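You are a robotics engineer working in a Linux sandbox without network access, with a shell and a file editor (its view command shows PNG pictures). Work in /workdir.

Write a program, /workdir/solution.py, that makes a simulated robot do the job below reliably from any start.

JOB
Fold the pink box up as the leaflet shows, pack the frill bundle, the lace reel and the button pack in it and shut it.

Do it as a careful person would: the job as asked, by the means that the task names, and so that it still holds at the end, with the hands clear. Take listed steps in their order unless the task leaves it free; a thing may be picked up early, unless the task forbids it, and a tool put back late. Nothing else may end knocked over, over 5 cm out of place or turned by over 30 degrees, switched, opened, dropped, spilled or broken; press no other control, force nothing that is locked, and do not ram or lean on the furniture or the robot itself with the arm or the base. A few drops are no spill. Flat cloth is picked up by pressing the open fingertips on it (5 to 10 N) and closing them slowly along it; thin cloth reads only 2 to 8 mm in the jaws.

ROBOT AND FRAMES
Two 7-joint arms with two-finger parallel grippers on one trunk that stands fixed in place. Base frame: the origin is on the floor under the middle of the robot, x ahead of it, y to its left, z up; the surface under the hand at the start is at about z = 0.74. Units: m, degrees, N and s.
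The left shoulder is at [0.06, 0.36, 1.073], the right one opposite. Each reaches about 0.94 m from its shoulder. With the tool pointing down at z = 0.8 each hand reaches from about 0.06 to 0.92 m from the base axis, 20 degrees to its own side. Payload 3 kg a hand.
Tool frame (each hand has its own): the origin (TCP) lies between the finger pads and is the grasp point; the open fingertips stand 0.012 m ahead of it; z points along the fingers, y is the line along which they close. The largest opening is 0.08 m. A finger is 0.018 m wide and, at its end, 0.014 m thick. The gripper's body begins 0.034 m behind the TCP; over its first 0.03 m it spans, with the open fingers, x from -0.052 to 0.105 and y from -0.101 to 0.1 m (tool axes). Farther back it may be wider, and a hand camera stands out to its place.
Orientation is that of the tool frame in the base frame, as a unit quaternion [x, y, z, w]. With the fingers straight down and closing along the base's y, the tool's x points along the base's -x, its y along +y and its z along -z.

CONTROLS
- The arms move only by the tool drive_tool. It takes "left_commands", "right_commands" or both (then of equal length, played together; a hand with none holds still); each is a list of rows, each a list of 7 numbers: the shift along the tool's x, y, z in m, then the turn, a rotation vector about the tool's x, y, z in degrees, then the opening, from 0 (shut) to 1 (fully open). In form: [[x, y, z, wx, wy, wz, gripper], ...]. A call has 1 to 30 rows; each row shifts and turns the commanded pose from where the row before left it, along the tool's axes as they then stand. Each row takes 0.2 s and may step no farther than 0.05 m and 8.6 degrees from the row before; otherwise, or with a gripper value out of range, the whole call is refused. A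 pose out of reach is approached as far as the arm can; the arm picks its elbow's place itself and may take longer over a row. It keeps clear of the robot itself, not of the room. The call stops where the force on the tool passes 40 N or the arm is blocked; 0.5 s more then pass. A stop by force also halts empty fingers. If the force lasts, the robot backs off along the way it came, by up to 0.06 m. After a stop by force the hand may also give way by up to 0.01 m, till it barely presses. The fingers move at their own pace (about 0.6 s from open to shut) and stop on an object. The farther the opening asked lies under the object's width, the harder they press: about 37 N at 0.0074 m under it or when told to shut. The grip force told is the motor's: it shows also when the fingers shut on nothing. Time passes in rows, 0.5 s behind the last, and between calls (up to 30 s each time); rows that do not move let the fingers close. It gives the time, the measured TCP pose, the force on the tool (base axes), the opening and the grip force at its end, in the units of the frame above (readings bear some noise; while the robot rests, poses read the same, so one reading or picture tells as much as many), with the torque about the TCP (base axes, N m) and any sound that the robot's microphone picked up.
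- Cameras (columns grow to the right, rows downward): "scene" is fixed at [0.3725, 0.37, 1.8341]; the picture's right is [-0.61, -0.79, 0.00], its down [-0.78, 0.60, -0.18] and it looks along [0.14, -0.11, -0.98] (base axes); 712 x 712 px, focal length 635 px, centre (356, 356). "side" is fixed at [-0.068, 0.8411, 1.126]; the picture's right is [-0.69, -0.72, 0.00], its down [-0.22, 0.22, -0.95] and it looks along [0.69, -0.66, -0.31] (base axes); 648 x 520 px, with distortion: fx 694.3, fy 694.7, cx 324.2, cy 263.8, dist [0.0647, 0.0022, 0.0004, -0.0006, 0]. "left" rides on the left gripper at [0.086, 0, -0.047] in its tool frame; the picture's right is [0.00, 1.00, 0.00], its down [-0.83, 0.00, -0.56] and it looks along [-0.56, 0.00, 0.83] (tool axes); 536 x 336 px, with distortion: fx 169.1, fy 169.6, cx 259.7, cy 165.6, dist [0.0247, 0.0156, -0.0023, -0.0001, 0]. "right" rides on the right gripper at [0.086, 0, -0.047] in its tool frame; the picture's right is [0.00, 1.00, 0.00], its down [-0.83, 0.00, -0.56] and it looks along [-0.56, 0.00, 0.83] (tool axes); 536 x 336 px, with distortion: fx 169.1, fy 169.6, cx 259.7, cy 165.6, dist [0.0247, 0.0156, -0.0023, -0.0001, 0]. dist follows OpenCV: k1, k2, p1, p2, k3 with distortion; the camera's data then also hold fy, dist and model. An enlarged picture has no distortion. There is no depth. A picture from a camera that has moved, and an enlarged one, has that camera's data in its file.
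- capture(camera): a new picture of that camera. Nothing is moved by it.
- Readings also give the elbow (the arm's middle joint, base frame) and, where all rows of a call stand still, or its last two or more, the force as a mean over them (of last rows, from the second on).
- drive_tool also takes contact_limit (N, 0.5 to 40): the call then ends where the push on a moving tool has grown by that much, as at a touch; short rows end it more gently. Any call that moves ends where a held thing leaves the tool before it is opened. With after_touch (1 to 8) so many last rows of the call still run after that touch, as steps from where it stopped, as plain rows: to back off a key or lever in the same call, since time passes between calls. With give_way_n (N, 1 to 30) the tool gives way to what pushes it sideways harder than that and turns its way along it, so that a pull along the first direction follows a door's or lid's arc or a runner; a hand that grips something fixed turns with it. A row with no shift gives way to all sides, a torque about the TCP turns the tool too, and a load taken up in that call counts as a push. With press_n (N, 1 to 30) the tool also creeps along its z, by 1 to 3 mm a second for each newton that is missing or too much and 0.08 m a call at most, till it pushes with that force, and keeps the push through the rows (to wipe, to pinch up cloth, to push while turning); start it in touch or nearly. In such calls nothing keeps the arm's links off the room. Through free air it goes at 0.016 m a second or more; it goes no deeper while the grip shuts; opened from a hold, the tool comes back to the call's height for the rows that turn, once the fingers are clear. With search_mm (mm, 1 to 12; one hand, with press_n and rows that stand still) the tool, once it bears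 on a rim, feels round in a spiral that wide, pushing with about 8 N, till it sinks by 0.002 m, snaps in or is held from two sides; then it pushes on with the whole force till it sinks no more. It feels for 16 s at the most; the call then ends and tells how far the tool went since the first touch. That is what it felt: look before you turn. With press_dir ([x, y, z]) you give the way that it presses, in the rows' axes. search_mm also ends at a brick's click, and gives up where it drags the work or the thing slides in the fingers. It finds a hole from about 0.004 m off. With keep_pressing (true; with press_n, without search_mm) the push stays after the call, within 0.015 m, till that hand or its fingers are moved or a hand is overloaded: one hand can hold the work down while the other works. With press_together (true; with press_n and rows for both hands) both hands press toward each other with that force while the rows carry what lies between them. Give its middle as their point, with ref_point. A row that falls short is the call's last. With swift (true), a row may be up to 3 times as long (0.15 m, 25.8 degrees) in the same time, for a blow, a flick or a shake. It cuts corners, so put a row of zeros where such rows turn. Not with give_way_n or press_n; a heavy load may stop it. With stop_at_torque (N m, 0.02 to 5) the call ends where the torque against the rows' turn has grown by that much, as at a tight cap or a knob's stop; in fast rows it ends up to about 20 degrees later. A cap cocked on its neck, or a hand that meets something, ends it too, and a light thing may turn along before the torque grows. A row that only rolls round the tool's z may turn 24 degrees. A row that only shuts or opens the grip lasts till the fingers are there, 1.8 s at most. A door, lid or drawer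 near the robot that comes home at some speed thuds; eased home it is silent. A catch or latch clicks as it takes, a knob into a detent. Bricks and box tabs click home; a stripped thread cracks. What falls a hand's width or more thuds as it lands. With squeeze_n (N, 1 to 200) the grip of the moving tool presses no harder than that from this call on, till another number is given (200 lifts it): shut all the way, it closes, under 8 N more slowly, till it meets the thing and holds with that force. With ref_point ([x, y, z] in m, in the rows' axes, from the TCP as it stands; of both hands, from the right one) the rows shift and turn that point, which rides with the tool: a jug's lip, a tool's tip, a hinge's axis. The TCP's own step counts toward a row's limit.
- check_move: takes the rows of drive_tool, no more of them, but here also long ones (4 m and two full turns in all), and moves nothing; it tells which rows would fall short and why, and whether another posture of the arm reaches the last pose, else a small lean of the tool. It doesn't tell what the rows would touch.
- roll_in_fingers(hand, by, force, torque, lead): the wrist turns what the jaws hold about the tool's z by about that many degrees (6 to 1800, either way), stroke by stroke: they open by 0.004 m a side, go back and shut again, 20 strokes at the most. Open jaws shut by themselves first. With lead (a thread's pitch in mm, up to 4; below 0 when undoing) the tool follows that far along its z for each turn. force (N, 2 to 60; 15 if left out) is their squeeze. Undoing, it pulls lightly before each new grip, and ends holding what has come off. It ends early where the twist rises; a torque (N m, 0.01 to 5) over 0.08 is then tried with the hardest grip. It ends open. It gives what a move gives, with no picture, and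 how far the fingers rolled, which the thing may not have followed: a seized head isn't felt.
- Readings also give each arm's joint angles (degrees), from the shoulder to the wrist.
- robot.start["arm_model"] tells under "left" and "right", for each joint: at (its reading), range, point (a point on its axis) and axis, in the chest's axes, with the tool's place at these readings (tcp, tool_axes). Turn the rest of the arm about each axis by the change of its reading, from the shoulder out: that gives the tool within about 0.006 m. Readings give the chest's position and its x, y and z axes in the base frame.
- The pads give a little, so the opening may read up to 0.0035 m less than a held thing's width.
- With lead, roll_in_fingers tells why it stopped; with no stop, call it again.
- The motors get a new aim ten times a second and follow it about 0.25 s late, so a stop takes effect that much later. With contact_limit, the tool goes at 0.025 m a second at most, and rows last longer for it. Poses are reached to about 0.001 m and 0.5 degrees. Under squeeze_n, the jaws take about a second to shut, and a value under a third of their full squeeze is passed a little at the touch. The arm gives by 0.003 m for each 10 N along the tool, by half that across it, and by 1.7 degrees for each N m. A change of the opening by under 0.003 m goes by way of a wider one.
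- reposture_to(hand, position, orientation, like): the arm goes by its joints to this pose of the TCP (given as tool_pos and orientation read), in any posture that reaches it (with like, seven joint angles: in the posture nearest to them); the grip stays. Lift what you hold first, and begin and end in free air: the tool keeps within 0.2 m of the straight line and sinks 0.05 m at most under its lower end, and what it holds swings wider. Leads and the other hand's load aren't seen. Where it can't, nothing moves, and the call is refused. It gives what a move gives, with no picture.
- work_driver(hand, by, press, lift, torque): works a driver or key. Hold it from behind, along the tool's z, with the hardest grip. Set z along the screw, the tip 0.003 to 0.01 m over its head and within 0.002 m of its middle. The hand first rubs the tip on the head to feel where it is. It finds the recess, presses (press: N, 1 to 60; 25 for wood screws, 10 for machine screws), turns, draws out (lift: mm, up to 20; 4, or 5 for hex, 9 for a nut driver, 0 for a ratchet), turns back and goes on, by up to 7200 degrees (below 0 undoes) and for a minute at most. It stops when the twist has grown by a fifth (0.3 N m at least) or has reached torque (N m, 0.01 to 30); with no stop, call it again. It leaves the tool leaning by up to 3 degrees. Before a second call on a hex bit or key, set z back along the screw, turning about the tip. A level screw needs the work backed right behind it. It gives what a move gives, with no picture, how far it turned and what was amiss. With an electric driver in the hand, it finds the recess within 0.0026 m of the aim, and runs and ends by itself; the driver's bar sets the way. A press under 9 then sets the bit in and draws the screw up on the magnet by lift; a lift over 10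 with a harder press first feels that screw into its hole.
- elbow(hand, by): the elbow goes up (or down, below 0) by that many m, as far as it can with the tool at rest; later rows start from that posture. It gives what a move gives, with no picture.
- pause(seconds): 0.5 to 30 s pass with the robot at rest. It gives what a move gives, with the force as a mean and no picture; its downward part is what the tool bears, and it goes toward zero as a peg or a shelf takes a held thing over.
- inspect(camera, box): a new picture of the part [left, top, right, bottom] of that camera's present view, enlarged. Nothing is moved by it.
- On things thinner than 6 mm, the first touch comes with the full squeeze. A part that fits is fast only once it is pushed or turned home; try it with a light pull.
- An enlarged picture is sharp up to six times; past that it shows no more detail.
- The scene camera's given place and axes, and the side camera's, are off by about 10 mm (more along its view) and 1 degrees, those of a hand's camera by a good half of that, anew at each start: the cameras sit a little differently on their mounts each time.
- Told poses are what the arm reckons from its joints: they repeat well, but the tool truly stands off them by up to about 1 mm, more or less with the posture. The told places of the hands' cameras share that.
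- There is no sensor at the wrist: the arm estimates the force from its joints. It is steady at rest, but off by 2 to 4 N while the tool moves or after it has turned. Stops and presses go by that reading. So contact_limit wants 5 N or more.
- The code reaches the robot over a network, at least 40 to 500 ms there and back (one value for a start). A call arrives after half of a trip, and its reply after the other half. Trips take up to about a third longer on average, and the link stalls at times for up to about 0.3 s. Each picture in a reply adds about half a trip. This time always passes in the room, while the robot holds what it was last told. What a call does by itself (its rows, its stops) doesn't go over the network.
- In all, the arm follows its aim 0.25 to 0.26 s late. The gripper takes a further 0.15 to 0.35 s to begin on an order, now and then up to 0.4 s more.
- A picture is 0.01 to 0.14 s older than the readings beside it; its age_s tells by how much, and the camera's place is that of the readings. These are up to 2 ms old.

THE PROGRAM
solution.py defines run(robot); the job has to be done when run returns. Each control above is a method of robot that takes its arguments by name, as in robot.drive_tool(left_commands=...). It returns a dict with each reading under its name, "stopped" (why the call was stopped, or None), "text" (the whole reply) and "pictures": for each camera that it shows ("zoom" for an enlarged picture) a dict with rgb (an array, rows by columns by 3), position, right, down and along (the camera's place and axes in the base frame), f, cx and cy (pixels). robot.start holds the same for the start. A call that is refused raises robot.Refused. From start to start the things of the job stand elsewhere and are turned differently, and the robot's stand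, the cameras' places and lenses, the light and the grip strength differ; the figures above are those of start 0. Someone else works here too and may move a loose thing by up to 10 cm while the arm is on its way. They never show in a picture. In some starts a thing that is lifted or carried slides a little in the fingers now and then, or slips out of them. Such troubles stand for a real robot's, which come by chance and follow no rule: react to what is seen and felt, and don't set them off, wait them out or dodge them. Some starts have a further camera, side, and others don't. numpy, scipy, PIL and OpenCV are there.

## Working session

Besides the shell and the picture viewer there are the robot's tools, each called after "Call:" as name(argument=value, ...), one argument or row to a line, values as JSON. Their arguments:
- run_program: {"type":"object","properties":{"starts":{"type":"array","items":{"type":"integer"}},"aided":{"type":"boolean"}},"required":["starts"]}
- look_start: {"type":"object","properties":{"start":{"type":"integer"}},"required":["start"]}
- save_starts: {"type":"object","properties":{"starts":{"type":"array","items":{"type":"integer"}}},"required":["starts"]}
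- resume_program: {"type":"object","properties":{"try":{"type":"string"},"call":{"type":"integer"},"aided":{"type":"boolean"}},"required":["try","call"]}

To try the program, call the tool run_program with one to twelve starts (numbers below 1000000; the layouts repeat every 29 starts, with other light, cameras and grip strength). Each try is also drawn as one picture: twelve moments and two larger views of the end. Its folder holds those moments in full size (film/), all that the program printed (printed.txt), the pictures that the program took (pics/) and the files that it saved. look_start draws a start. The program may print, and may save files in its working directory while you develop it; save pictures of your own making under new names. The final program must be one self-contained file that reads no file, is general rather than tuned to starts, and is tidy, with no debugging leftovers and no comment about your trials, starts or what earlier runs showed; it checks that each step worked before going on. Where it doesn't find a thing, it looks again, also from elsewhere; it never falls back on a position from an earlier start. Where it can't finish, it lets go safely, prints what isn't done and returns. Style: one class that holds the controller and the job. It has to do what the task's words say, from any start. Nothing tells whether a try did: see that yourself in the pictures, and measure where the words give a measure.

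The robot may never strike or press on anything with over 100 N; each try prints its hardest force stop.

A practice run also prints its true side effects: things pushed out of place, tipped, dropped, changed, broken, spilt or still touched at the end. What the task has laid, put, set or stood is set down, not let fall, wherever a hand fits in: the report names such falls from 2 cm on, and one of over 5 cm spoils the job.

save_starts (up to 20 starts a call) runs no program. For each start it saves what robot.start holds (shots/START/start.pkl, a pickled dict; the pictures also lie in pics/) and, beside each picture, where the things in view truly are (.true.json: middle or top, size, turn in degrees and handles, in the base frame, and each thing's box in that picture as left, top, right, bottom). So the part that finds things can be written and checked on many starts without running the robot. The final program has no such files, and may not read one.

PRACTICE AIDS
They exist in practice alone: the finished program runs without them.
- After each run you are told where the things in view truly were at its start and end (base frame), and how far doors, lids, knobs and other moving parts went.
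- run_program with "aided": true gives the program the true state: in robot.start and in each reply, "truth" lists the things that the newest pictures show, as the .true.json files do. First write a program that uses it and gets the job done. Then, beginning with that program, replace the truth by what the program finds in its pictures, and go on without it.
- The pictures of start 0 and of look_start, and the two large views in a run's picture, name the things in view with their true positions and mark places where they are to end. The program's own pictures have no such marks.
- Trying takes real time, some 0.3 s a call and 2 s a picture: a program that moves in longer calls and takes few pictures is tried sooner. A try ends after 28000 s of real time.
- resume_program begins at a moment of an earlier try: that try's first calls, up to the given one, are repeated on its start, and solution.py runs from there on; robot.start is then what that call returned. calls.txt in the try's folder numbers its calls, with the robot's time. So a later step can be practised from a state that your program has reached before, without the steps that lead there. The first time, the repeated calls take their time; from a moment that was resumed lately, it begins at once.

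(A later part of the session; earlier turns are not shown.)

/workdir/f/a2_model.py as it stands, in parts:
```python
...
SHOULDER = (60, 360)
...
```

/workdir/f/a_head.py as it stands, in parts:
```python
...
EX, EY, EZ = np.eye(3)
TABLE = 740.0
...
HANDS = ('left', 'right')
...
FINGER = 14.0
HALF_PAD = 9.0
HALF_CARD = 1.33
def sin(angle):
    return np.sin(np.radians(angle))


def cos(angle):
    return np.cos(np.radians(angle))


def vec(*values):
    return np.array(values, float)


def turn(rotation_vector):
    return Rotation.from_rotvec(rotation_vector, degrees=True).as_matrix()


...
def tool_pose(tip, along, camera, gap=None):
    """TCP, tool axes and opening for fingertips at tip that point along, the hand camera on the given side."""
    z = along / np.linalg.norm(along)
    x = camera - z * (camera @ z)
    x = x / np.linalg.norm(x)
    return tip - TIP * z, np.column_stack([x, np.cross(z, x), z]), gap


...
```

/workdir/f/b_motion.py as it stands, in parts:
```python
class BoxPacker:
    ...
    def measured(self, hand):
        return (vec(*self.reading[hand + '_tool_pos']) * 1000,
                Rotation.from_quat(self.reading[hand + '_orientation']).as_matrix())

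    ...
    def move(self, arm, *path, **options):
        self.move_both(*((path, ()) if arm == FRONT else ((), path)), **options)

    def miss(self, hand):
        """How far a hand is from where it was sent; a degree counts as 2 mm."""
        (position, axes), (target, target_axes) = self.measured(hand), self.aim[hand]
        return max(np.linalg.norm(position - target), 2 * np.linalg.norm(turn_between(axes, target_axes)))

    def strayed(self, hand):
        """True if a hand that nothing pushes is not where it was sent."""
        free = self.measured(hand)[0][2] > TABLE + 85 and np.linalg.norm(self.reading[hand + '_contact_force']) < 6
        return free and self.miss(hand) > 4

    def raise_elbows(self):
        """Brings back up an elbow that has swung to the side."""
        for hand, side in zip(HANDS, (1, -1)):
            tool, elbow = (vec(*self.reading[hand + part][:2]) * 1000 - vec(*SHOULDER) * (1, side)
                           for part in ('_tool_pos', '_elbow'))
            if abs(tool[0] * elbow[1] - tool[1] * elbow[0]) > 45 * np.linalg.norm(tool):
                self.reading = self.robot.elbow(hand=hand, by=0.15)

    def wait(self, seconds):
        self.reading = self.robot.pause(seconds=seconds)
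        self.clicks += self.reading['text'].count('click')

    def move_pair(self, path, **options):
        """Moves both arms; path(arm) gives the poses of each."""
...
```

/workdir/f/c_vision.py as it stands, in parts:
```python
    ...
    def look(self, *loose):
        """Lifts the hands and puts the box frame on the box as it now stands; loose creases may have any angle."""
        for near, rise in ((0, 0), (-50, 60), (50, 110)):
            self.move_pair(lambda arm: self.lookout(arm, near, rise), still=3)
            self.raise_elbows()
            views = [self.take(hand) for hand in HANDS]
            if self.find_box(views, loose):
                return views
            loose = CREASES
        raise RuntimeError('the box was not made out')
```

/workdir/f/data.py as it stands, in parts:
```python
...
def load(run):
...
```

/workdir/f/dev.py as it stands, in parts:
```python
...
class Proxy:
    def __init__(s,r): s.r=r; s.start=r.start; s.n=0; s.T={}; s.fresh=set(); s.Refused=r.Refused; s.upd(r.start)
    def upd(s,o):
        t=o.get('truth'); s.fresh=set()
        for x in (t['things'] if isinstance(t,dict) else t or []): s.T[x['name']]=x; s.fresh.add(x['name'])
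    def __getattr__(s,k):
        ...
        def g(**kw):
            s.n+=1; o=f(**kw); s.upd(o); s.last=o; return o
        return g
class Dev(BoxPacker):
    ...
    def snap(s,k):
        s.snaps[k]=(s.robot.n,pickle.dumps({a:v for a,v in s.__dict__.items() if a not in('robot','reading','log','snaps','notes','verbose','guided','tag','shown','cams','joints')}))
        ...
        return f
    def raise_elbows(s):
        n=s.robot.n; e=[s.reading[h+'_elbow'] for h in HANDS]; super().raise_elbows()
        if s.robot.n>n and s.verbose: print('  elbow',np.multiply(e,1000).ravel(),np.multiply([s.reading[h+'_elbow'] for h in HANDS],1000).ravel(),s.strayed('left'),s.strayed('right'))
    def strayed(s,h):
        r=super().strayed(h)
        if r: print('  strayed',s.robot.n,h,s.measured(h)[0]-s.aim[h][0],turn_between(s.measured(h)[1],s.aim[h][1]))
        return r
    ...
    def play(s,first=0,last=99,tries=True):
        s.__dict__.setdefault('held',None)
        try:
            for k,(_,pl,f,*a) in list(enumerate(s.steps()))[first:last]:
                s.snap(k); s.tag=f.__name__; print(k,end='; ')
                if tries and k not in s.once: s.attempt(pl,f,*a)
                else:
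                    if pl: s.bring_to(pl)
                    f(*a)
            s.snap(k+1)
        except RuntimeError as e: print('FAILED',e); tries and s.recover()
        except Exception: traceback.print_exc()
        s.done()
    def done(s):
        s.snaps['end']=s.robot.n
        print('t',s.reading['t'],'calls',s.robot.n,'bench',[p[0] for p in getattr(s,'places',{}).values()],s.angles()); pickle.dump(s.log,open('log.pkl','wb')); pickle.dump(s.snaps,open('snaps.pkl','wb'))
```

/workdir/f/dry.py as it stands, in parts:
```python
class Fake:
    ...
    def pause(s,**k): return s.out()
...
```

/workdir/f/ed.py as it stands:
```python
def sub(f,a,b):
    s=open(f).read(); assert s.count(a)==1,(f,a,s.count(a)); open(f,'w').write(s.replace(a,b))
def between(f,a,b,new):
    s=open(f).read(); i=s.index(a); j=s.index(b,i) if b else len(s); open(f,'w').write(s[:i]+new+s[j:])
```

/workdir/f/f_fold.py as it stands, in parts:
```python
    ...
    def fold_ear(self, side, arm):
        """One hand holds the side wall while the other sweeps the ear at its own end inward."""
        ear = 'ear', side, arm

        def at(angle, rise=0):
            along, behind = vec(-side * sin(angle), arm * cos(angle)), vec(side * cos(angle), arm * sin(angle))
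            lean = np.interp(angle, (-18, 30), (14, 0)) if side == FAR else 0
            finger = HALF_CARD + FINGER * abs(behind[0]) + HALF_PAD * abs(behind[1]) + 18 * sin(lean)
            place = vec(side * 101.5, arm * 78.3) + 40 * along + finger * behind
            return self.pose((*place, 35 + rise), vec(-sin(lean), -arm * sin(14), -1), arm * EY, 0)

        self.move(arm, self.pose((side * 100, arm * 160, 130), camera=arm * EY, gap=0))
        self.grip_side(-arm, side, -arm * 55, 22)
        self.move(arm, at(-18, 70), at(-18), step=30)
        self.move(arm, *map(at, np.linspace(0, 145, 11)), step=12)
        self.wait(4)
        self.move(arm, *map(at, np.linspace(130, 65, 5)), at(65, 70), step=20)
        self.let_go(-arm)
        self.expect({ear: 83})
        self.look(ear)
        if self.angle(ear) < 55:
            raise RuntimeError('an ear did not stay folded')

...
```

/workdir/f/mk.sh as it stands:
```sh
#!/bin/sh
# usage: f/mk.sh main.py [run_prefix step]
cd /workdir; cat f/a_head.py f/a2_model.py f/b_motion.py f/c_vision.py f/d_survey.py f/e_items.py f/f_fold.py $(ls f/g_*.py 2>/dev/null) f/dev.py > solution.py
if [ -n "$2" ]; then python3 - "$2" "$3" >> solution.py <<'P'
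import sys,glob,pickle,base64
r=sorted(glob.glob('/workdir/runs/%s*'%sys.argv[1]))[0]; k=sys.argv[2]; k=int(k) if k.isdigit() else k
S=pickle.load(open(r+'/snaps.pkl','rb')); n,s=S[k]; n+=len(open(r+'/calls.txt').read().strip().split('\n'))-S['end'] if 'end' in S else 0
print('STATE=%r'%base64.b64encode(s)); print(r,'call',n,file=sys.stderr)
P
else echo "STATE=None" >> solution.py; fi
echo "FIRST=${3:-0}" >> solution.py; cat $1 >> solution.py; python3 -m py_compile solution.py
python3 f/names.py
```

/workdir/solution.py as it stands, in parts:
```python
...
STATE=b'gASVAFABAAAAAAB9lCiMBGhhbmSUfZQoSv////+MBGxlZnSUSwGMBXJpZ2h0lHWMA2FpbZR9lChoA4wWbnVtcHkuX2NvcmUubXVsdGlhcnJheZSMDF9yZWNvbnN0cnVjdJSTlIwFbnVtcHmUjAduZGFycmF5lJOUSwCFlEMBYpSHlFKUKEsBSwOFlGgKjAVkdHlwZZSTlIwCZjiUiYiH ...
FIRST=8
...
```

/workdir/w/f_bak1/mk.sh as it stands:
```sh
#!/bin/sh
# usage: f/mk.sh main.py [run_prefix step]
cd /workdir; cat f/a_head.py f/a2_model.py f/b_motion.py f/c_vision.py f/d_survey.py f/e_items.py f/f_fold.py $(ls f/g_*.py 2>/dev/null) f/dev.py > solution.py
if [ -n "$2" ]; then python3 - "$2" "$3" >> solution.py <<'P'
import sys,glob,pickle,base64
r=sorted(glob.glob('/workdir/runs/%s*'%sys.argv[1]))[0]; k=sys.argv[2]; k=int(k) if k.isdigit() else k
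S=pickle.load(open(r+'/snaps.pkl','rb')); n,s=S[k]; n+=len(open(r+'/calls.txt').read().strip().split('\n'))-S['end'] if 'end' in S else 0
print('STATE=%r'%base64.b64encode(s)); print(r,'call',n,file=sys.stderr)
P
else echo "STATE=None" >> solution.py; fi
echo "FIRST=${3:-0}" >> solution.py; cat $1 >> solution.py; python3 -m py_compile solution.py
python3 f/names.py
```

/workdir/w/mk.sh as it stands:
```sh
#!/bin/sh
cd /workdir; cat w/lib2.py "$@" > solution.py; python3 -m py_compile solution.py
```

```bash
cd /workdir/f; cat > m2.py <<'P'
def run(robot):
    def sh(tag,r):
        print(tag,r['t'],*[(h[0],np.round(np.multiply(r[h+'_tool_pos'],1000),1).tolist(),[round(x) for x in r[h+'_joint angles']],np.round(np.multiply(r[h+'_elbow'],1000)).tolist()) for h in HANDS])
    r=robot.pause(seconds=0.5); sh('start',r)
    for k in range(2):
        r=robot.elbow(hand='right',by=0.15); sh('elbow',r); print(r['text'][:300])
    p,q=r['right_tool_pos'],r['right_orientation']
    try:
        r=robot.reposture_to(hand='right',position=p,orientation=q,like=[20,23,35,144,94,1,-134]); sh('repost',r); print(r['text'][:400])
    except robot.Refused as e: print('refused',e)
P
./mk.sh f/m2.py
```

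```text
(no output)
```

Call:
resume_program(
  try="093_start49",
  call=202,
)

```text
start 49: the program ran to its end; ended at 378 s after 4 calls; force stops 0; side effects: none; picture: runs/101_start49/film.png
truly, at the start (base frame, m): pink box middle [0.426, 0.131, 0.741], turned -160.0 degrees; frill bundle middle [0.494, 0.364, 0.75], turned 103.0 degrees; pink box inside top [0.427, 0.129, 0.743], turned -160.0 degrees; lace reel middle [0.596, -0.277, 0.75], turned -36.0 degrees; button pack middle [0.466, -0.29, 0.75], turned 88.0 degrees; pink box left front ear middle [0.509, 0.276, 0.741], turned to -0.0 degrees (shut 90.0, open 0.0); pink box left side middle [0.546, 0.175, 0.741], turned to 0.0 degrees (shut 90.0, open 0.0); box leaflet middle [0.744, 0.097, 0.873], turned -86.0 degrees; pink box lid flap middle [0.533, -0.16, 0.741], turned to 0.0 degrees (shut 90.0, open 0.0); pink box front wall middle [0.389, 0.232, 0.741], turned to -0.0 degrees (shut 90.0, open 0.0); pink box wall top middle [0.378, 0.26, 0.741], turned to -0.0 degrees (shut 90.0, open 0.0); pink box left back ear middle [0.583, 0.074, 0.741], turned to 0.0 degrees (shut 90.0, open 0.0); pink box inner wall middle [0.368, 0.288, 0.741], turned to -0.0 degrees (shut 90.0, open 0.0); pink box lid middle [0.499, -0.068, 0.741], turned to 0.0 degrees (shut 90.0, open 0.0); pink box right lid wing middle [0.39, -0.111, 0.741], turned to 0.0 degrees (shut 90.0, open 0.0); pink scarf middle [0.695, 0.508, 0.758], its own corners [[0.734, 0.484, 0.741], [0.795, 0.59, 0.741], [0.6, 0.602, 0.741], [0.565, 0.441, 0.741]], 37% lying open
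truly, at the end (base frame, m): pink box middle [0.432, 0.033, 0.741], turned -178.0 degrees; frill bundle middle [0.44, 0.465, 0.75], turned 89.0 degrees; pink box inside top [0.432, 0.031, 0.743], turned -178.0 degrees; lace reel middle [0.45, -0.4, 0.75], turned -156.0 degrees; button pack middle [0.41, -0.49, 0.75], turned 0.0 degrees; pink box right back ear middle [0.36, -0.052, 0.77], turned to 81.8 degrees (shut 90.0, open 0.0); pink box right side middle [0.328, 0.029, 0.768], turned to 85.4 degrees (shut 90.0, open 0.0); pink box right front ear middle [0.321, 0.136, 0.768], turned to -7.9 degrees (shut 90.0, open 0.0); pink box back wall middle [0.435, -0.076, 0.741], turned to -0.0 degrees (shut 90.0, open 0.0); pink box inner wall middle [0.427, 0.2, 0.743], turned to 1.1 degrees (shut 90.0, open 0.0); pink box right lid wing middle [0.321, -0.186, 0.742], turned to 0.0 degrees (shut 90.0, open 0.0); pink box wall top middle [0.428, 0.171, 0.742], turned to 1.0 degrees (shut 90.0, open 0.0); pink box front wall middle [0.429, 0.141, 0.742], turned to 0.0 degrees (shut 90.0, open 0.0); pink box left back ear middle [0.509, -0.048, 0.77], turned to 81.3 degrees (shut 90.0, open 0.0); pink box lid middle [0.438, -0.179, 0.741], turned to 0.0 degrees (shut 90.0, open 0.0); pink box left front ear middle [0.504, 0.116, 0.77], turned to 83.8 degrees (shut 90.0, open 0.0)
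truly, parts that move: pink box left front ear turns from 90 (shut) to 0 (open) degrees: -0 at the start, -0 to 83.9 on the way, 83.8 at the end; pink box left side turns from 90 (shut) to 0 (open) degrees: 0 at the start, 0 to 86.4 on the way, 86.2 at the end; pink box lid flap turns from 90 (shut) to 0 (open) degrees: 0 at the start, 0 to 0.3 on the way, 0.3 at the end; pink box front wall turns from 90 (shut) to 0 (open) degrees: -0 at the start, -0 to -0 on the way, 0 at the end; pink box wall top turns from 90 (shut) to 0 (open) degrees: -0 at the start, -0 to 1 on the way, 1 at the end; pink box left back ear turns from 90 (shut) to 0 (open) degrees: 0 at the start, 0 to 81.4 on the way, 81.3 at the end; pink box inner wall turns from 90 (shut) to 0 (open) degrees: -0 at the start, -0 to 1.1 on the way, 1.1 at the end; pink box lid turns from 90 (shut) to 0 (open) degrees: 0 at the start, 0 to 0 on the way, 0 at the end
start 375.4 ('l', [325.5, 187.8, 881.7], [10, -18, 28, 171, 19, 27, -68], [24.0, 327.0, 1396.0]) ('r', [328.3, -32.5, 822.0], [24, 14, 33, 149, 88, 4, -125], [173.0, -260.0, 1363.0])
elbow 376.3 ('l', [325.5, 187.8, 881.7], [10, -18, 28, 171, 19, 27, -68], [24.0, 327.0, 1396.0]) ('r', [328.3, -32.4, 822.0], [24, 14, 33, 149, 88, 4, -125], [173.0, -260.0, 1363.0])
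t: 376.3
left_tool_pos: [0.3255, 0.1878, 0.8817]
left_orientation: [0.695, 0.719, -0.001, 0.001]
left_contact_force: [-0.4, 1.6, -0.6]
left_wrist_torque: [-0.14, 0.19, -0.21]
left_finger_gap: 0.0
left_finger_force: 22.7
left_joint angles: [10.3, -18.3, 28.2, 170.6, 19.4, 26.8, -68.1]
left_elbow: [0.
elbow 377.1 ('l', [325.5, 187.8, 881.7], [10, -18, 28, 171, 19, 27, -68], [24.0, 327.0, 1396.0]) ('r', [328.3, -32.5, 822.0], [24, 14, 33, 149, 88, 4, -125], [173.0, -260.0, 1363.0])
t: 377.1
left_tool_pos: [0.3255, 0.1878, 0.8817]
left_orientation: [0.695, 0.719, -0.001, 0.001]
left_contact_force: [-0.4, 1.7, -0.3]
left_wrist_torque: [-0.16, 0.2, -0.21]
left_finger_gap: 0.0
left_finger_force: 22.5
left_joint angles: [10.3, -18.3, 28.2, 170.6, 19.4, 26.8, -68.1]
left_elbow: [0.0
repost 378.0 ('l', [325.5, 187.8, 881.7], [10, -18, 28, 171, 19, 27, -68], [24.0, 327.0, 1396.0]) ('r', [328.8, -33.1, 821.9], [24, 14, 33, 149, 88, 4, -125], [173.0, -260.0, 1363.0])
t: 378.0
left_tool_pos: [0.3255, 0.1878, 0.8817]
left_orientation: [0.695, 0.719, -0.001, 0.001]
left_contact_force: [0.1, 1.7, -0.1]
left_wrist_torque: [-0.18, 0.28, -0.15]
left_finger_gap: 0.0
left_finger_force: 22.2
left_joint angles: [10.3, -18.3, 28.2, 170.6, 19.4, 26.8, -68.1]
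left_elbow: [0.024, 0.327, 1.3959]
right_tool_pos: [0.3288, -0.0331, 0.8219]
right_orientation: [0.71, -0.678, -0.12
```

```bash
cd /workdir/f; cat > m2.py <<'P'
def run(robot):
    def sh(tag,r):
        print(tag,r['t'],*[(h[0],np.round(np.multiply(r[h+'_tool_pos'],1000),1).tolist(),[round(x) for x in r[h+'_joint angles']],np.round(np.multiply(r[h+'_elbow'],1000)).tolist()) for h in HANDS])
    r=robot.pause(seconds=0.5); sh('start',r)
    for h in HANDS:
        r=robot.elbow(hand=h,by=0.15); sh('elbow',r); print(r['text'][-200:])
P
./mk.sh f/m2.py
```

```text
(no output)
```

Call:
resume_program(
  try="093_start49",
  call=206,
)

```text
start 49: the program ran to its end; ended at 387 s after 3 calls; force stops 0; side effects: box right side is still touched; box right front ear is still touched; picture: runs/102_start49/film.png
truly, at the start (base frame, m): pink box middle [0.426, 0.131, 0.741], turned -160.0 degrees; frill bundle middle [0.494, 0.364, 0.75], turned 103.0 degrees; pink box inside top [0.427, 0.129, 0.743], turned -160.0 degrees; lace reel middle [0.596, -0.277, 0.75], turned -36.0 degrees; button pack middle [0.466, -0.29, 0.75], turned 88.0 degrees; pink box left front ear middle [0.509, 0.276, 0.741], turned to -0.0 degrees (shut 90.0, open 0.0); pink box left side middle [0.546, 0.175, 0.741], turned to 0.0 degrees (shut 90.0, open 0.0); box leaflet middle [0.744, 0.097, 0.873], turned -86.0 degrees; pink box lid flap middle [0.533, -0.16, 0.741], turned to 0.0 degrees (shut 90.0, open 0.0); pink box front wall middle [0.389, 0.232, 0.741], turned to -0.0 degrees (shut 90.0, open 0.0); pink box wall top middle [0.378, 0.26, 0.741], turned to -0.0 degrees (shut 90.0, open 0.0); pink box left back ear middle [0.583, 0.074, 0.741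], turned to 0.0 degrees (shut 90.0, open 0.0); pink box inner wall middle [0.368, 0.288, 0.741], turned to -0.0 degrees (shut 90.0, open 0.0); pink box lid middle [0.499, -0.068, 0.741], turned to 0.0 degrees (shut 90.0, open 0.0); pink box right lid wing middle [0.39, -0.111, 0.741], turned to 0.0 degrees (shut 90.0, open 0.0); pink scarf middle [0.695, 0.508, 0.758], its own corners [[0.734, 0.484, 0.741], [0.795, 0.59, 0.741], [0.6, 0.602, 0.741], [0.565, 0.441, 0.741]], 37% lying open
truly, at the end (base frame, m): pink box middle [0.431, 0.032, 0.742], turned -178.0 degrees; frill bundle middle [0.44, 0.465, 0.75], turned 89.0 degrees; pink box inside top [0.431, 0.03, 0.743], turned -178.0 degrees; button pack middle [0.41, -0.49, 0.75], turned 0.0 degrees; pink box right front ear middle [0.357, 0.11, 0.768], turned to 86.8 degrees (shut 90.0, open 0.0); pink box right back ear middle [0.361, -0.052, 0.768], turned to 81.7 degrees (shut 90.0, open 0.0); pink box right side middle [0.33, 0.029, 0.768], turned to 89.9 degrees (shut 90.0, open 0.0); pink box front wall middle [0.428, 0.14, 0.742], turned to 0.1 degrees (shut 90.0, open 0.0); pink box wall top middle [0.427, 0.17, 0.742], turned to 1.0 degrees (shut 90.0, open 0.0); pink box inner wall middle [0.426, 0.2, 0.743], turned to 1.1 degrees (shut 90.0, open 0.0); pink box back wall middle [0.434, -0.076, 0.742], turned to -0.1 degrees (shut 90.0, open 0.0); pink box left front ear middle [0.503, 0.116, 0.77], turned to 83.8 degrees (shut 90.0, open 0.0); pink box right lid wing middle [0.32, -0.186, 0.742], turned to 0.0 degrees (shut 90.0, open 0.0); pink box left back ear middle [0.508, -0.048, 0.77], turned to 81.2 degrees (shut 90.0, open 0.0); pink box lid middle [0.438, -0.179, 0.742], turned to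 0.0 degrees (shut 90.0, open 0.0); pink box left side middle [0.535, 0.035, 0.768], turned to 86.1 degrees (shut 90.0, open 0.0)
truly, parts that move: pink box left front ear turns from 90 (shut) to 0 (open) degrees: -0 at the start, -0 to 83.8 on the way, 83.8 at the end; pink box left side turns from 90 (shut) to 0 (open) degrees: 0 at the start, 0 to 86.2 on the way, 86.1 at the end; pink box lid flap turns from 90 (shut) to 0 (open) degrees: 0 at the start, 0 to 0 on the way, 0 at the end; pink box front wall turns from 90 (shut) to 0 (open) degrees: -0 at the start, -0 to 0.1 on the way, 0.1 at the end; pink box wall top turns from 90 (shut) to 0 (open) degrees: -0 at the start, -0 to 1 on the way, 1 at the end; pink box left back ear turns from 90 (shut) to 0 (open) degrees: 0 at the start, 0 to 81.3 on the way, 81.2 at the end; pink box inner wall turns from 90 (shut) to 0 (open) degrees: -0 at the start, -0 to 1.1 on the way, 1.1 at the end; pink box lid turns from 90 (shut) to 0 (open) degrees: 0 at the start, 0 to 0.1 on the way, 0 at the end
start 384.8 ('l', [365.3, 124.1, 785.8], [-3, 19, 40, 159, 32, -3, -85], [226.0, 314.0, 1350.0]) ('r', [332.3, -32.7, 787.9], [20, 23, 35, 144, 94, 1, -135], [217.0, -252.0, 1338.0])
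elbow 385.6 ('l', [365.2, 124.1, 785.8], [-3, 19, 40, 159, 32, -3, -85], [226.0, 314.0, 1350.0]) ('r', [332.3, -32.7, 787.9], [20, 23, 35, 144, 94, 1, -135], [217.0, -252.0, 1338.0])
[20.0, 22.8, 35.1, 144.2, 94.4, 1.2, -135.0]
right_elbow: [0.2169, -0.2521, 1.3379]
chest position: [0.0002, 0.0, 1.073]
chest axes: [[1.0, 0.0, 0.0], [0.0, 1.0, 0.0], [0.0, 0.0, 1.0]]
stops so far: 1
elbow 386.7 ('l', [365.2, 124.0, 785.9], [-3, 19, 41, 159, 32, -3, -85], [226.0, 314.0, 1350.0]) ('r', [332.3, -32.7, 787.9], [32, 20, 23, 145, 95, 6, -134], [195.0, -237.0, 1343.0])
371, 1.343]
right hand out of reach, approached as far as the arm can: row 1
chest position: [0.0002, 0.0, 1.073]
chest axes: [[1.0, 0.0, 0.0], [0.0, 1.0, 0.0001], [0.0, -0.0001, 1.0]]
stops so far: 1
```

```bash
mkdir -p /workdir/w; cd /workdir/w; cat > kin.py <<'P'
import pickle, numpy as np
from scipy.spatial.transform import Rotation as R
np.set_printoptions(precision=1,suppress=True,linewidth=200)
M=pickle.load(open('/workdir/shots/0/start.pkl','rb'))['arm_model']
def fk(h,q):
    m=M[h]; T=np.eye(4); pts=[]; axs=[]
    for i in range(7):
        p=np.array(m['point'][i])*1000; a=np.array(m['axis'][i]); a=a/np.linalg.norm(a)
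        pts.append(T[:3,:3]@p+T[:3,3]); axs.append(T[:3,:3]@a)
        r=R.from_rotvec(a*np.radians(q[i]-m['at'][i])).as_matrix(); S=np.eye(4); S[:3,:3]=r; S[:3,3]=p-r@p; T=T@S
    tcp=T[:3,:3]@(np.array(m['tcp'])*1000)+T[:3,3]; ax=T[:3,:3]@np.array(m['tool_axes']).T
    o=np.array([0,0,1073.])
    return np.array(pts)+o,np.array(axs),tcp+o,ax
def segd(a,b,c,d):
    t=np.linspace(0,1,30)[:,None]; A=a+(b-a)*t; B=c+(d-c)*t
    return np.linalg.norm(A[:,None]-B[None],axis=2).min()
def dists(ql,qr):
    L=fk('left',ql); Rr=fk('right',qr)
    def segs(F):
        p,_,tcp,ax=F
        return dict(fore=(p[3],p[4]),w=(p[4],p[6]),hand=(p[6],tcp-60*ax[:,2]))
    a,b=segs(L),segs(Rr)
    return {k+'-'+j:round(segd(*a[k],*b[j])) for k in a for j in b}
if __name__=='__main__':
    for ql,qr in (([-3,19,40,159,32,-3,-85],[20,23,35,144,94,1,-135]),([7,20,34,156,25,-2,-74],[20,23,35,144,94,1,-134]),([16,18,33,149,107,4,-148],[28,22,22,148,37,3,-82])):
        for h,q in (('left',ql),('right',qr)):
            p,a,t,ax=fk(h,q); print(h,'elbow',p[3],'wrist',p[4],'j7',p[6],'tcp',t,'z',ax[:,2]*100)
        print(dists(ql,qr))
P
python3 kin.py
```

```text
left elbow [ 225.2  315.5 1351.2] wrist [280.7 180.3 986.6] j7 [370.7 151.7 885.3] tcp [372.7 128.2 788.2] z [  2.  -23.5 -97.2]
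right elbow [ 218.2 -252.  1337.5] wrist [ 272.   -53.9 1002.6] j7 [335.3 -69.8 880.4] tcp [334.5 -32.7 787.5] z [ -0.8  37.1 -92.8]
{'fore-fore': 235, 'fore-w': 235, 'fore-hand': 277, 'w-fore': 233, 'w-w': 224, 'w-hand': 214, 'hand-fore': 257, 'hand-w': 218, 'hand-hand': 201}
left elbow [ 225.4  293.2 1346.6] wrist [281.  155.9 982.8] j7 [367.6 111.  884.5] tcp [368.7  87.6 787.3] z [  1.1 -23.4 -97.2]
right elbow [ 218.2 -252.  1337.5] wrist [ 272.   -53.9 1002.6] j7 [335.3 -69.8 880.4] tcp [334.4 -32.7 787.5] z [ -0.8  37.1 -92.8]
{'fore-fore': 211, 'fore-w': 211, 'fore-hand': 254, 'w-fore': 205, 'w-w': 184, 'w-hand': 174, 'hand-fore': 224, 'hand-w': 178, 'hand-hand': 160}
left elbow [ 204.7  271.7 1352.2] wrist [ 285.2   96.6 1009.9] j7 [332.3 128.4 883.7] tcp [335.1  91.7 790.7] z [  2.8 -36.7 -93. ]
right elbow [ 212.6 -243.9 1337.3] wrist [278.9 -92.6 981. ] j7 [362.9 -51.3 878.8] tcp [360.6 -28.2 781.5] z [ -2.3  23.  -97.3]
{'fore-fore': 191, 'fore-w': 187, 'fore-hand': 212, 'w-fore': 191, 'w-w': 180, 'w-hand': 179, 'hand-fore': 247, 'hand-w': 171, 'hand-hand': 159}
```

```bash
cd /workdir/w; cat > ik.py <<'P'
from kin import *
import sys
sys.path.insert(0,'/workdir/f')
exec(open('/workdir/f/a_head.py').read())
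RANGE=np.array(M['left']['range'])
def jac(h,q):
    p,a,t,ax=fk(h,q)
    J=np.vstack([np.cross(a,t-p).T,a.T*200])*np.pi/180
    return J,t,ax,p
def solve(h,q,pos,axes,up=0.0,n=60):
    q=np.array(q,float)
    for k in range(n):
        J,t,ax,p=jac(h,q)
        e=np.r_[pos-t,R.from_matrix(axes@ax.T).as_rotvec()*200]
        dq=J.T@np.linalg.solve(J@J.T+0.02*np.eye(6),e)
        if up:
            N=np.linalg.svd(J)[2][-1]
            g=(fk(h,q+N)[0][3][2]-p[3][2])
            dq+=N*np.clip(g*up,-3,3)
        q+=dq*min(1,8/np.abs(dq).max())
        if not up and np.abs(e).max()<0.01: break
    return q,np.abs(e).max()
def manifold(h,q,pos,axes,steps=12,d=8):
    out=[]
    for s in (-1,1):
        c=q.copy(); last=None
        for k in range(steps):
            J,*_=jac(h,c); N=np.linalg.svd(J)[2][-1]
            N=N*(s*np.sign(N[6]) if last is None else np.sign(N@last)); last=N
            c,e=solve(h,c+N*d,pos,axes); out.append((s*(k+1),c))
    return sorted(out+[(0,q)],key=lambda x:x[0])
def frame(bench,y=30):
    return vec(bench,y,740),turn(EZ*180)
def pose(fr,tip,along,camera):
    o,a=fr; return tool_pose(o+a@vec(*tip),a@along,a@camera)[:2]
def holder(fr,arm,side,y,lean):
    return pose(fr,(side*101.5,y,37),-EZ*cos(lean)-arm*EY*sin(lean),arm*EY)
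def sweeper(fr,arm,side,angle,lx,ly=14):
    along, behind = vec(-side * sin(angle), arm * cos(angle)), vec(side * cos(angle), arm * sin(angle))
    finger = HALF_CARD + FINGER * abs(behind[0]) + HALF_PAD * abs(behind[1])
    place = vec(side * 101.5, arm * 78.3) + 40 * along + finger * behind
    return pose(fr,(*place, 35), vec(side*sin(lx), -arm * sin(ly), -1), arm * EY)
Q0={'left':[-14,-19,37,155,18,42,-80],'right':[-1,-15,21,154,8,40,-79]}
H={-1:'left',1:'right'}
if __name__=='__main__':
    for bench in (435,480):
        fr=frame(bench)
        for arm in (-1,1):
            h=H[arm]
            for lean in (22,12):
                P=holder(fr,arm,1,arm*55,lean); q,e=solve(h,Q0[h],*P); q,e=solve(h,q,*P,up=20,n=150); p=fk(h,q)[0]
                print(bench,h,'hold',lean,np.round(q),'wrist',p[4],'elbow',p[3])
            for lx in (0,15,25):
              for ang in (-18,80,145):
                P=sweeper(fr,arm,1,ang,lx); q,e=solve(h,Q0[h],*P); q,e=solve(h,q,*P,up=20,n=150); p=fk(h,q)[0]
                print(bench,h,'sweep',lx,ang,np.round(q),'wrist',p[4],'elbow',p[3])
P
python3 ik.py
```

```text
435 left hold 22 [  53.   15.   -3.  151.  101.   15. -140.] wrist [ 276.5  105.  1005.1] elbow [ 160.3  234.3 1357.3]
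435 left hold 12 [  43.   15.   10.  154.   70.    5. -107.] wrist [249.3 105.7 996.5] elbow [ 168.5  239.8 1356.7]
435 left sweep 0 -18 [-10.  17.  40. 171.  -7. -10. -55.] wrist [232.9 241.9 975.9] elbow [ 217.9  333.  1357.6]
435 left sweep 0 80 [  37.   15.    6.  153.   73.    9. -119.] wrist [293.7 138.1 997.8] elbow [ 184.2  255.2 1356.3]
435 left sweep 0 145 [  40.   17.    8.  150.   67.    8. -109.] wrist [288.2 109.2 994.6] elbow [ 185.3  240.8 1350.1]
435 left sweep 15 -18 [  31.   10.    9.  160.   56.   22. -102.] wrist [ 275.8  173.1 1007. ] elbow [ 168.6  278.1 1370. ]
435 left sweep 15 80 [ 28.  15.   6. 150.  44.  26. -96.] wrist [ 340.   168.9 1005.3] elbow [ 199.1  275.4 1356.1]
435 left sweep 15 145 [ 34.  18.   5. 146.  44.  26. -91.] wrist [ 339.6  133.7 1003.9] elbow [ 200.2  257.5 1349.6]
435 left sweep 25 -18 [ 29.  12.   7. 156.  46.  32. -95.] wrist [ 307.7  181.2 1007.5] elbow [ 181.7  281.4 1365.7]
435 left sweep 25 80 [ 27.  17.   4. 146.  37.  36. -91.] wrist [ 373.1  174.  1006.3] elbow [ 212.5  277.  1349.7]
435 left sweep 25 145 [ 32.  20.   4. 142.  39.  37. -87.] wrist [ 373.1  137.4 1005.2] elbow [ 213.6  259.  1343. ]
435 right hold 22 [  2.  27.  37. 157. -10. -12. -45.] wrist [ 270.9 -164.3  956.9] elbow [ 260.1 -302.2 1324.5]
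435 right hold 12 [ 44.  19.  13. 150.  51.   4. -85.] wrist [245.8 -77.2 989.8] elbow [ 175.4 -224.8 1346.9]
435 right sweep 0 -18 [  5.  19.  38. 164.   7.  -8. -56.] wrist [ 231.6 -180.2  976.3] elbow [ 216.5 -294.1 1351.9]
435 right sweep 0 80 [  41.   18.    8.  148.   64.    7. -105.] wrist [285.6 -97.4 993.1] elbow [ 185.8 -235.1 1347.2]
435 right sweep 0 145 [ 43.  21.   9. 145.  55.   7. -93.] wrist [283.3 -73.1 988.9] elbow [ 188.9 -222.5 1339.7]
435 right sweep 15 -18 [ 41.  13.   7. 154.  56.  22. -95.] wrist [ 273.6 -123.6 1005.1] elbow [ 169.4 -252.3 1361.2]
435 right sweep 15 80 [ 36.  19.   5. 145.  44.  26. -89.] wrist [ 338.9 -118.5 1003.3] elbow [ 200.3 -249.8 1346.5]
435 right sweep 15 145 [ 40.  21.   5. 140.  44.  26. -85.] wrist [ 339.3  -83.8 1001.6] elbow [ 201.4 -232.1 1338.1]
435 right sweep 25 -18 [ 38.  15.   5. 150.  48.  32. -90.] wrist [ 306.7 -129.1 1006. ] elbow [ 182.9 -255.2 1356.8]
435 right sweep 25 80 [ 34.  21.   4. 140.  40.  37. -86.] wrist [ 372.6 -121.5 1004.8] elbow [ 213.7 -251.2 1339.8]
435 right sweep 25 145 [ 38.  23.   3. 136.  40.  37. -82.] wrist [ 373.1  -85.3 1003.4] elbow [ 214.8 -233.2 1331. ]
480 left hold 22 [  45.   17.   -0.  147.   90.   16. -134.] wrist [ 314.9  110.8 1002.7] elbow [ 183.3  238.6 1350. ]
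480 left hold 12 [ 35.  17.  11. 151.  54.   7. -98.] wrist [291.5 118.4 993.7] elbow [ 191.1  248.4 1350.6]
480 left sweep 0 -18 [  41.   13.    4.  156.   81.    9. -126.] wrist [278.2 142.6 999.9] elbow [ 172.7  255.2 1361.1]
480 left sweep 0 80 [  29.   18.    8.  149.   58.   10. -110.] wrist [333.1 149.9 994.9] elbow [ 206.7  264.4 1348.7]
480 left sweep 0 145 [  33.   20.    8.  146.   53.    9. -101.] wrist [330.  120.4 991.9] elbow [ 207.6  248.9 1342.3]
480 left sweep 15 -18 [ 28.  13.   7. 154.  47.  24. -99.] wrist [ 319.6  178.2 1006.1] elbow [ 189.2  280.3 1362.2]
480 left sweep 15 80 [ 26.  19.   4. 144.  38.  29. -93.] wrist [ 384.5  172.5 1004.5] elbow [ 219.6  276.6 1345.5]
480 left sweep 15 145 [ 30.  21.   4. 140.  38.  29. -89.] wrist [ 384.4  136.9 1003.2] elbow [ 220.7  258.8 1338.7]
480 left sweep 25 -18 [ 26.  15.   5. 150.  39.  35. -93.] wrist [ 352.3  184.4 1006.9] elbow [ 202.4  282.4 1356.5]
480 left sweep 25 80 [ 24.  21.   3. 138.  33.  40. -89.] wrist [ 417.8  176.4 1005.9] elbow [ 233.2  277.8 1337.4]
480 left sweep 25 145 [ 29.  23.   3. 135.  34.  40. -86.] wrist [ 418.1  139.6 1004.7] elbow [ 234.3  259.8 1330.4]
480 right hold 22 [  50.   21.    0.  141.   87.   14. -125.] wrist [306.  -60.8 998.8] elbow [ 181.3 -213.5 1338.4]
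480 right hold 12 [ 41.  21.   9. 145.  42.   7. -82.] wrist [291.4 -82.3 988.7] elbow [ 193.4 -227.8 1340.2]
480 right sweep 0 -18 [  45.   17.    6.  151.   74.    7. -112.] wrist [268.2 -99.9 995.7] elbow [ 173.1 -234.3 1352.4]
480 right sweep 0 80 [ 35.  21.   8. 144.  51.   9. -98.] wrist [ 328.5 -107.9  990.6] elbow [ 207.8 -242.3 1339.4]
480 right sweep 0 145 [ 39.  23.   8. 141.  44.   9. -88.] wrist [328.2 -80.2 987.2] elbow [ 209.  -227.  1331.4]
480 right sweep 15 -18 [ 36.  16.   6. 149.  48.  24. -92.] wrist [ 318.1 -127.8 1004.2] elbow [ 190.3 -254.7 1353.3]
480 right sweep 15 80 [ 32.  22.   4. 138.  38.  29. -87.] wrist [ 383.8 -121.4 1002.6] elbow [ 220.8 -251.2 1335.5]
480 right sweep 15 145 [ 37.  24.   4. 134.  38.  30. -83.] wrist [ 384.4  -86.2 1001. ] elbow [ 221.9 -233.4 1326.8]
480 right sweep 25 -18 [ 34.  18.   4. 144.  42.  35. -88.] wrist [ 351.5 -131.9 1005.5] elbow [ 203.7 -256.5 1347.3]
480 right sweep 25 80 [ 31.  24.   3. 133.  35.  40. -84.] wrist [ 417.6 -123.6 1004.3] elbow [ 234.4 -252.1 1327.1]
480 right sweep 25 145 [ 35.  27.   3. 129.  36.  41. -81.] wrist [ 418.2  -87.1 1002.9] elbow [ 235.5 -234.1 1318. ]
```

```bash
cd /workdir/f; cat > e.py <<'P'
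from ed import *
sub('f_fold.py',"""            lean = np.interp(angle, (-18, 30), (14, 0)) if side == FAR else 0
            finger = HALF_CARD + FINGER * abs(behind[0]) + HALF_PAD * abs(behind[1]) + 18 * sin(lean)
""","""            lean = np.interp(angle, (-18, 30), (14, 0)) if side == FAR else 16
            finger = HALF_CARD + FINGER * abs(behind[0]) + HALF_PAD * abs(behind[1]) + 18 * sin(lean) * max(0, cos(angle))
""")
sub('f_fold.py',"vec(-sin(lean), -arm * sin(14), -1), arm * EY, 0)","vec(side * sin(lean), -arm * sin(14), -1), arm * EY, 0)")
sub('f_fold.py',"self.move(arm, self.pose((side * 100, arm * 160, 130), camera=arm * EY, gap=0))",
 "self.move(arm, self.pose((side * 100, arm * 160, 130), vec(max(0, side * sin(16)), 0, -1), arm * EY, 0))")
between('b_motion.py',"    def strayed(self, hand):","    def wait(self",'''    def strayed(self, hand):
        """True if a hand that is up in the free air is not where it was sent."""
        return self.measured(hand)[0][2] > TABLE + 85 and self.miss(hand) > 4

    def settle(self):
        """In free air: raises an elbow that has swung to the side, and puts a hand that is a little off on its aim."""
        for hand, side in zip(HANDS, (1, -1)):
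            tool, elbow = (vec(*self.reading[hand + part][:2]) * 1000 - vec(*SHOULDER) * (1, side)
                           for part in ('_tool_pos', '_elbow'))
            if abs(tool[0] * elbow[1] - tool[1] * elbow[0]) > 45 * np.linalg.norm(tool):
                self.reading = self.robot.elbow(hand=hand, by=0.15)
            if self.miss(hand) > 1.2:
                position, axes = self.aim[hand]
                self.reading = self.robot.reposture_to(hand=hand, position=(position / 1000).tolist(),
                                                       orientation=Rotation.from_matrix(axes).as_quat().tolist(),
                                                       like=list(self.reading[hand + '_joint angles']))

''')
sub('c_vision.py',"self.raise_elbows()","self.settle()")
between('dev.py',"    def raise_elbows(s):","    def strayed(s,h):",'''    def settle(s):
        n=s.robot.n; m=[s.miss(h) for h in HANDS]; super().settle()
        if s.robot.n>n and s.verbose or max(m)>2 or max(s.miss(h) for h in HANDS)>1.7: print('  settle',s.robot.n-n,np.array(m),np.array([s.miss(h) for h in HANDS]))
''')
sub('dev.py',"s.n+=1; o=f(**kw); s.upd(o); s.last=o; return o","s.n+=1; o=f(**kw); s.upd(o); s.last=o; s.trace.append((s.n,k,s.tag,{a:v for a,v in o.items() if a.startswith(('left_','right_')) or a in('t','stopped')})); return o")
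sub('dev.py',"s.r=r; s.start=r.start;","s.r=r; s.trace=[]; s.tag=''; s.start=r.start;")
sub('dev.py',"s.snap(k); s.tag=f.__name__;","s.snap(k); s.tag=f.__name__; s.robot.tag=k;")
sub('dev.py',"pickle.dump(s.snaps,open('snaps.pkl','wb'))","pickle.dump(s.snaps,open('snaps.pkl','wb')); pickle.dump(s.robot.trace,open('trace.pkl','wb'))")
P
cat ed.py; python3 e.py; cat > m2.py <<'P'
def run(robot):
    d=Dev(robot,STATE); d.verbose=True; d.joints=1
    d.aim['left']=(d.aim['left'][0]+vec(1,1,2),d.aim['left'][1])
    d.look()
    d.play(FIRST,FIRST+2,tries=False)
P
./mk.sh f/m2.py 093_start49 8; grep -n "def settle" -B3 -A14 b_motion.py | head -30
```

```text
def sub(f,a,b):
    s=open(f).read(); assert s.count(a)==1,(f,a,s.count(a)); open(f,'w').write(s.replace(a,b))
def between(f,a,b,new):
    s=open(f).read(); i=s.index(a); j=s.index(b,i) if b else len(s); open(f,'w').write(s[:i]+new+s[j:])
120-        """True if a hand that is up in the free air is not where it was sent."""
121-        return self.measured(hand)[0][2] > TABLE + 85 and self.miss(hand) > 4
122-
123:    def settle(self):
124-        """In free air: raises an elbow that has swung to the side, and puts a hand that is a little off on its aim."""
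125-        for hand, side in zip(HANDS, (1, -1)):
126-            tool, elbow = (vec(*self.reading[hand + part][:2]) * 1000 - vec(*SHOULDER) * (1, side)
127-                           for part in ('_tool_pos', '_elbow'))
128-            if abs(tool[0] * elbow[1] - tool[1] * elbow[0]) > 45 * np.linalg.norm(tool):
129-                self.reading = self.robot.elbow(hand=hand, by=0.15)
130-            if self.miss(hand) > 1.2:
131-                position, axes = self.aim[hand]
132-                self.reading = self.robot.reposture_to(hand=hand, position=(position / 1000).tolist(),
133-                                                       orientation=Rotation.from_matrix(axes).as_quat().tolist(),
134-                                                       like=list(self.reading[hand + '_joint angles']))
135-
136-    def wait(self, seconds):
137-        self.reading = self.robot.pause(seconds=seconds)/workdir/runs/093_start49 call 186
```

Call:
resume_program(
  try="093_start49",
  call=186,
  aided=true,
)

```text
start 49: the program ran to its end; ended at 403 s after 34 calls; force stops 0; side effects: none; picture: runs/103_start49/film.png
truly, at the start (base frame, m): pink box middle [0.426, 0.131, 0.741], turned -160.0 degrees; frill bundle middle [0.494, 0.364, 0.75], turned 103.0 degrees; pink box inside top [0.427, 0.129, 0.743], turned -160.0 degrees; lace reel middle [0.596, -0.277, 0.75], turned -36.0 degrees; button pack middle [0.466, -0.29, 0.75], turned 88.0 degrees; pink box left front ear middle [0.509, 0.276, 0.741], turned to -0.0 degrees (shut 90.0, open 0.0); pink box left side middle [0.546, 0.175, 0.741], turned to 0.0 degrees (shut 90.0, open 0.0); box leaflet middle [0.744, 0.097, 0.873], turned -86.0 degrees; pink box lid flap middle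 [0.533, -0.16, 0.741], turned to 0.0 degrees (shut 90.0, open 0.0); pink box front wall middle [0.389, 0.232, 0.741], turned to -0.0 degrees (shut 90.0, open 0.0); pink box wall top middle [0.378, 0.26, 0.741], turned to -0.0 degrees (shut 90.0, open 0.0); pink box left back ear middle [0.583, 0.074, 0.741], turned to 0.0 degrees (shut 90.0, open 0.0); pink box inner wall middle [0.368, 0.288, 0.741], turned to -0.0 degrees (shut 90.0, open 0.0); pink box lid middle [0.499, -0.068, 0.741], turned to 0.0 degrees (shut 90.0, open 0.0); pink box right lid wing middle [0.39, -0.111, 0.741], turned to 0.0 degrees (shut 90.0, open 0.0); pink scarf middle [0.695, 0.508, 0.758], its own corners [[0.734, 0.484, 0.741], [0.795, 0.59, 0.741], [0.6, 0.602, 0.741], [0.565, 0.441, 0.741]], 37% lying open
truly, at the end (base frame, m): pink box middle [0.432, 0.032, 0.742], turned -178.0 degrees; frill bundle middle [0.44, 0.465, 0.75], turned 89.0 degrees; pink box inside top [0.432, 0.031, 0.743], turned -178.0 degrees; lace reel middle [0.45, -0.4, 0.75], turned -156.0 degrees; button pack middle [0.41, -0.49, 0.75], turned 0.0 degrees; pink box inner wall middle [0.427, 0.2, 0.743], turned to 1.1 degrees (shut 90.0, open 0.0); pink box lid flap middle [0.442, -0.277, 0.742], turned to 0.3 degrees (shut 90.0, open 0.0); pink box wall top middle [0.428, 0.171, 0.742], turned to 1.0 degrees (shut 90.0, open 0.0); pink box lid middle [0.439, -0.179, 0.741], turned to 0.1 degrees (shut 90.0, open 0.0); pink box right front ear middle [0.355, 0.112, 0.77], turned to 82.9 degrees (shut 90.0, open 0.0); pink box left front ear middle [0.504, 0.116, 0.77], turned to 83.8 degrees (shut 90.0, open 0.0); pink box front wall middle [0.429, 0.141, 0.742], turned to 0.1 degrees (shut 90.0, open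 0.0); pink box right lid wing middle [0.321, -0.186, 0.742], turned to 0.0 degrees (shut 90.0, open 0.0); pink box left lid wing middle [0.556, -0.178, 0.742], turned to 0.2 degrees (shut 90.0, open 0.0); pink box back wall middle [0.435, -0.076, 0.742], turned to -0.1 degrees (shut 90.0, open 0.0); pink box right back ear middle [0.36, -0.053, 0.77], turned to 80.6 degrees (shut 90.0, open 0.0)
truly, parts that move: pink box left front ear turns from 90 (shut) to 0 (open) degrees: -0 at the start, -0 to 83.9 on the way, 83.8 at the end; pink box left side turns from 90 (shut) to 0 (open) degrees: 0 at the start, 0 to 86.4 on the way, 86.1 at the end; pink box lid flap turns from 90 (shut) to 0 (open) degrees: 0 at the start, 0 to 0.3 on the way, 0.3 at the end; pink box front wall turns from 90 (shut) to 0 (open) degrees: -0 at the start, -0 to 0.1 on the way, 0.1 at the end; pink box wall top turns from 90 (shut) to 0 (open) degrees: -0 at the start, -0 to 1 on the way, 1 at the end; pink box left back ear turns from 90 (shut) to 0 (open) degrees: 0 at the start, 0 to 81.4 on the way, 81.2 at the end; pink box inner wall turns from 90 (shut) to 0 (open) degrees: -0 at the start, -0 to 1.1 on the way, 1.1 at the end; pink box lid turns from 90 (shut) to 0 (open) degrees: 0 at the start, 0 to 0.1 on the way, 0.1 at the end
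12, -141] [35, 13, 12, 154, 52, 22, -94]
  12: F(102,-55,38) F(-2,-1,-1) g2.6 L(63,56,36) F(-6,-6,-3) g0.0 eNb=140 |0,-2 y-0 t0 [44, 15, 6, 151, 105, 12, -141] [-1, 28, 40, 142, 6, 21, -60]
  14: F(102,-55,38) F(-2,0,-1) g2.6 L(72,111,105) F(-5,-6,-2) g0.0 eNb=81 |0,-2 y-0 t0 [44, 15, 6, 151, 104, 12, -141] [-25, 10, 61, 150, 21, 32, -73]
  15: F(101,-55,37) F(-1,-1,-1) g29.6 L(72,111,105) F(-5,-5,-2) g0.0 sN=85 |0,-2 y-0 t0 [44, 15, 6, 151, 104, 12, -141] [-25, 10, 61, 150, 21, 32, -72]
  16: F(102,-55,113) F(1,0,0) g29.6 L(72,111,105) F(-5,-6,-2) g0.0  |0,-2 y-0 t0 [44, -2, 7, 160, 73, 14, -108] [-25, 10, 61, 150, 21, 32, -72]
  17: F(0,-190,200) F(0,-1,-1) g80.0 L(-1,261,201) F(-3,-8,-3) g79.8  |0,-2 y-0 t0 [14, -16, 7, 156, 3, 40, -70] [-34, -23, 55, 153, 27, 44, -93]
  settle 1 [0.4 1.2] [0.4 1.1]
  look 1.00 e[-0.2 -1.6  0.1] eNb=83/81 
9;   21: F(101,-160,130) F(-2,-1,1) g0.0 L(-1,260,201) F(-4,-7,-2) g79.8  |-0,-2 y-0 t0 [21, -10, 9, 161, 14, 43, -70] [-3, -15, 23, 154, 9, 40, -80]
  22: F(101,-160,130) F(-2,-1,-1) g0.0 L(104,55,72) F(-6,-7,-3) g43.8  |-0,-2 y-0 t0 [21, -11, 9, 161, 14, 43, -70] [21, 14, 36, 149, 89, 3, -126]
  23: F(100,-160,130) F(-1,-1,-1) g0.0 L(101,56,37) F(-5,-8,-3) g43.8  |-0,-2 y-0 t0 [21, -11, 9, 161, 14, 43, -70] [20, 22, 35, 145, 93, 2, -133]
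  24: F(100,-160,130) F(0,0,-0) g0.0 L(101,55,37) F(-5,-8,-4) g2.6 sN=90 |-0,-2 y-0 t0 [21, -10, 9, 161, 14, 43, -70] [20, 22, 35, 144, 93, 2, -134]
  25: F(135,-110,35) F(-2,0,-0) g0.0 L(101,55,38) F(-5,-9,-3) g2.6  |-0,-3 y0 t0 [7, 11, 34, 162, 51, 18, -96] [20, 22, 35, 144, 93, 2, -134]
  26: F(63,-56,35) F(-1,-1,0) g0.0 L(101,55,38) F(-5,-7,-3) g2.6 eNf=144 |-0,-2 y-0 t0 [-15, 26, 46, 150, 3, 18, -60] [20, 22, 35, 144, 94, 2, -134]
  28: F(73,-112,104) F(-2,0,-1) g0.0 L(101,55,38) F(-5,-7,-3) g2.6 eNf=83 |-0,-3 y-0 t0 [-64, 6, 94, 157, 26, 32, -79] [20, 22, 35, 144, 93, 2, -134]
  29: F(73,-112,105) F(-1,0,-2) g0.0 L(101,55,38) F(-5,-7,-3) g29.6 sN=86 |-0,-2 y0 t0 [-64, 6, 94, 157, 25, 32, -79] [20, 22, 35, 144, 93, 2, -134]
  30: F(73,-111,105) F(-1,-1,0) g0.0 L(101,55,113) F(-5,-7,-4) g29.6  |-0,-2 y0 t0 [-64, 6, 94, 157, 25, 32, -79] [21, 4, 33, 154, 66, 12, -101]
  31: F(-1,-190,200) F(-2,-1,-1) g79.7 L(0,261,201) F(-4,-8,-3) g79.8  |-0,-2 y0 t0 [-114, 22, 132, 155, -24, 44, -49] [-2, -15, 22, 154, 9, 40, -79]
  settle 1 [0.6 1. ] [0.9 0.8]
  look 1.00 e[-0.6 -1.1 -0. ] eNf=84/83 
t 403.2 calls 34 bench [np.float64(435.0), np.float64(435.0), np.float64(435.0)]  |-1,-1 y0 t0
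```

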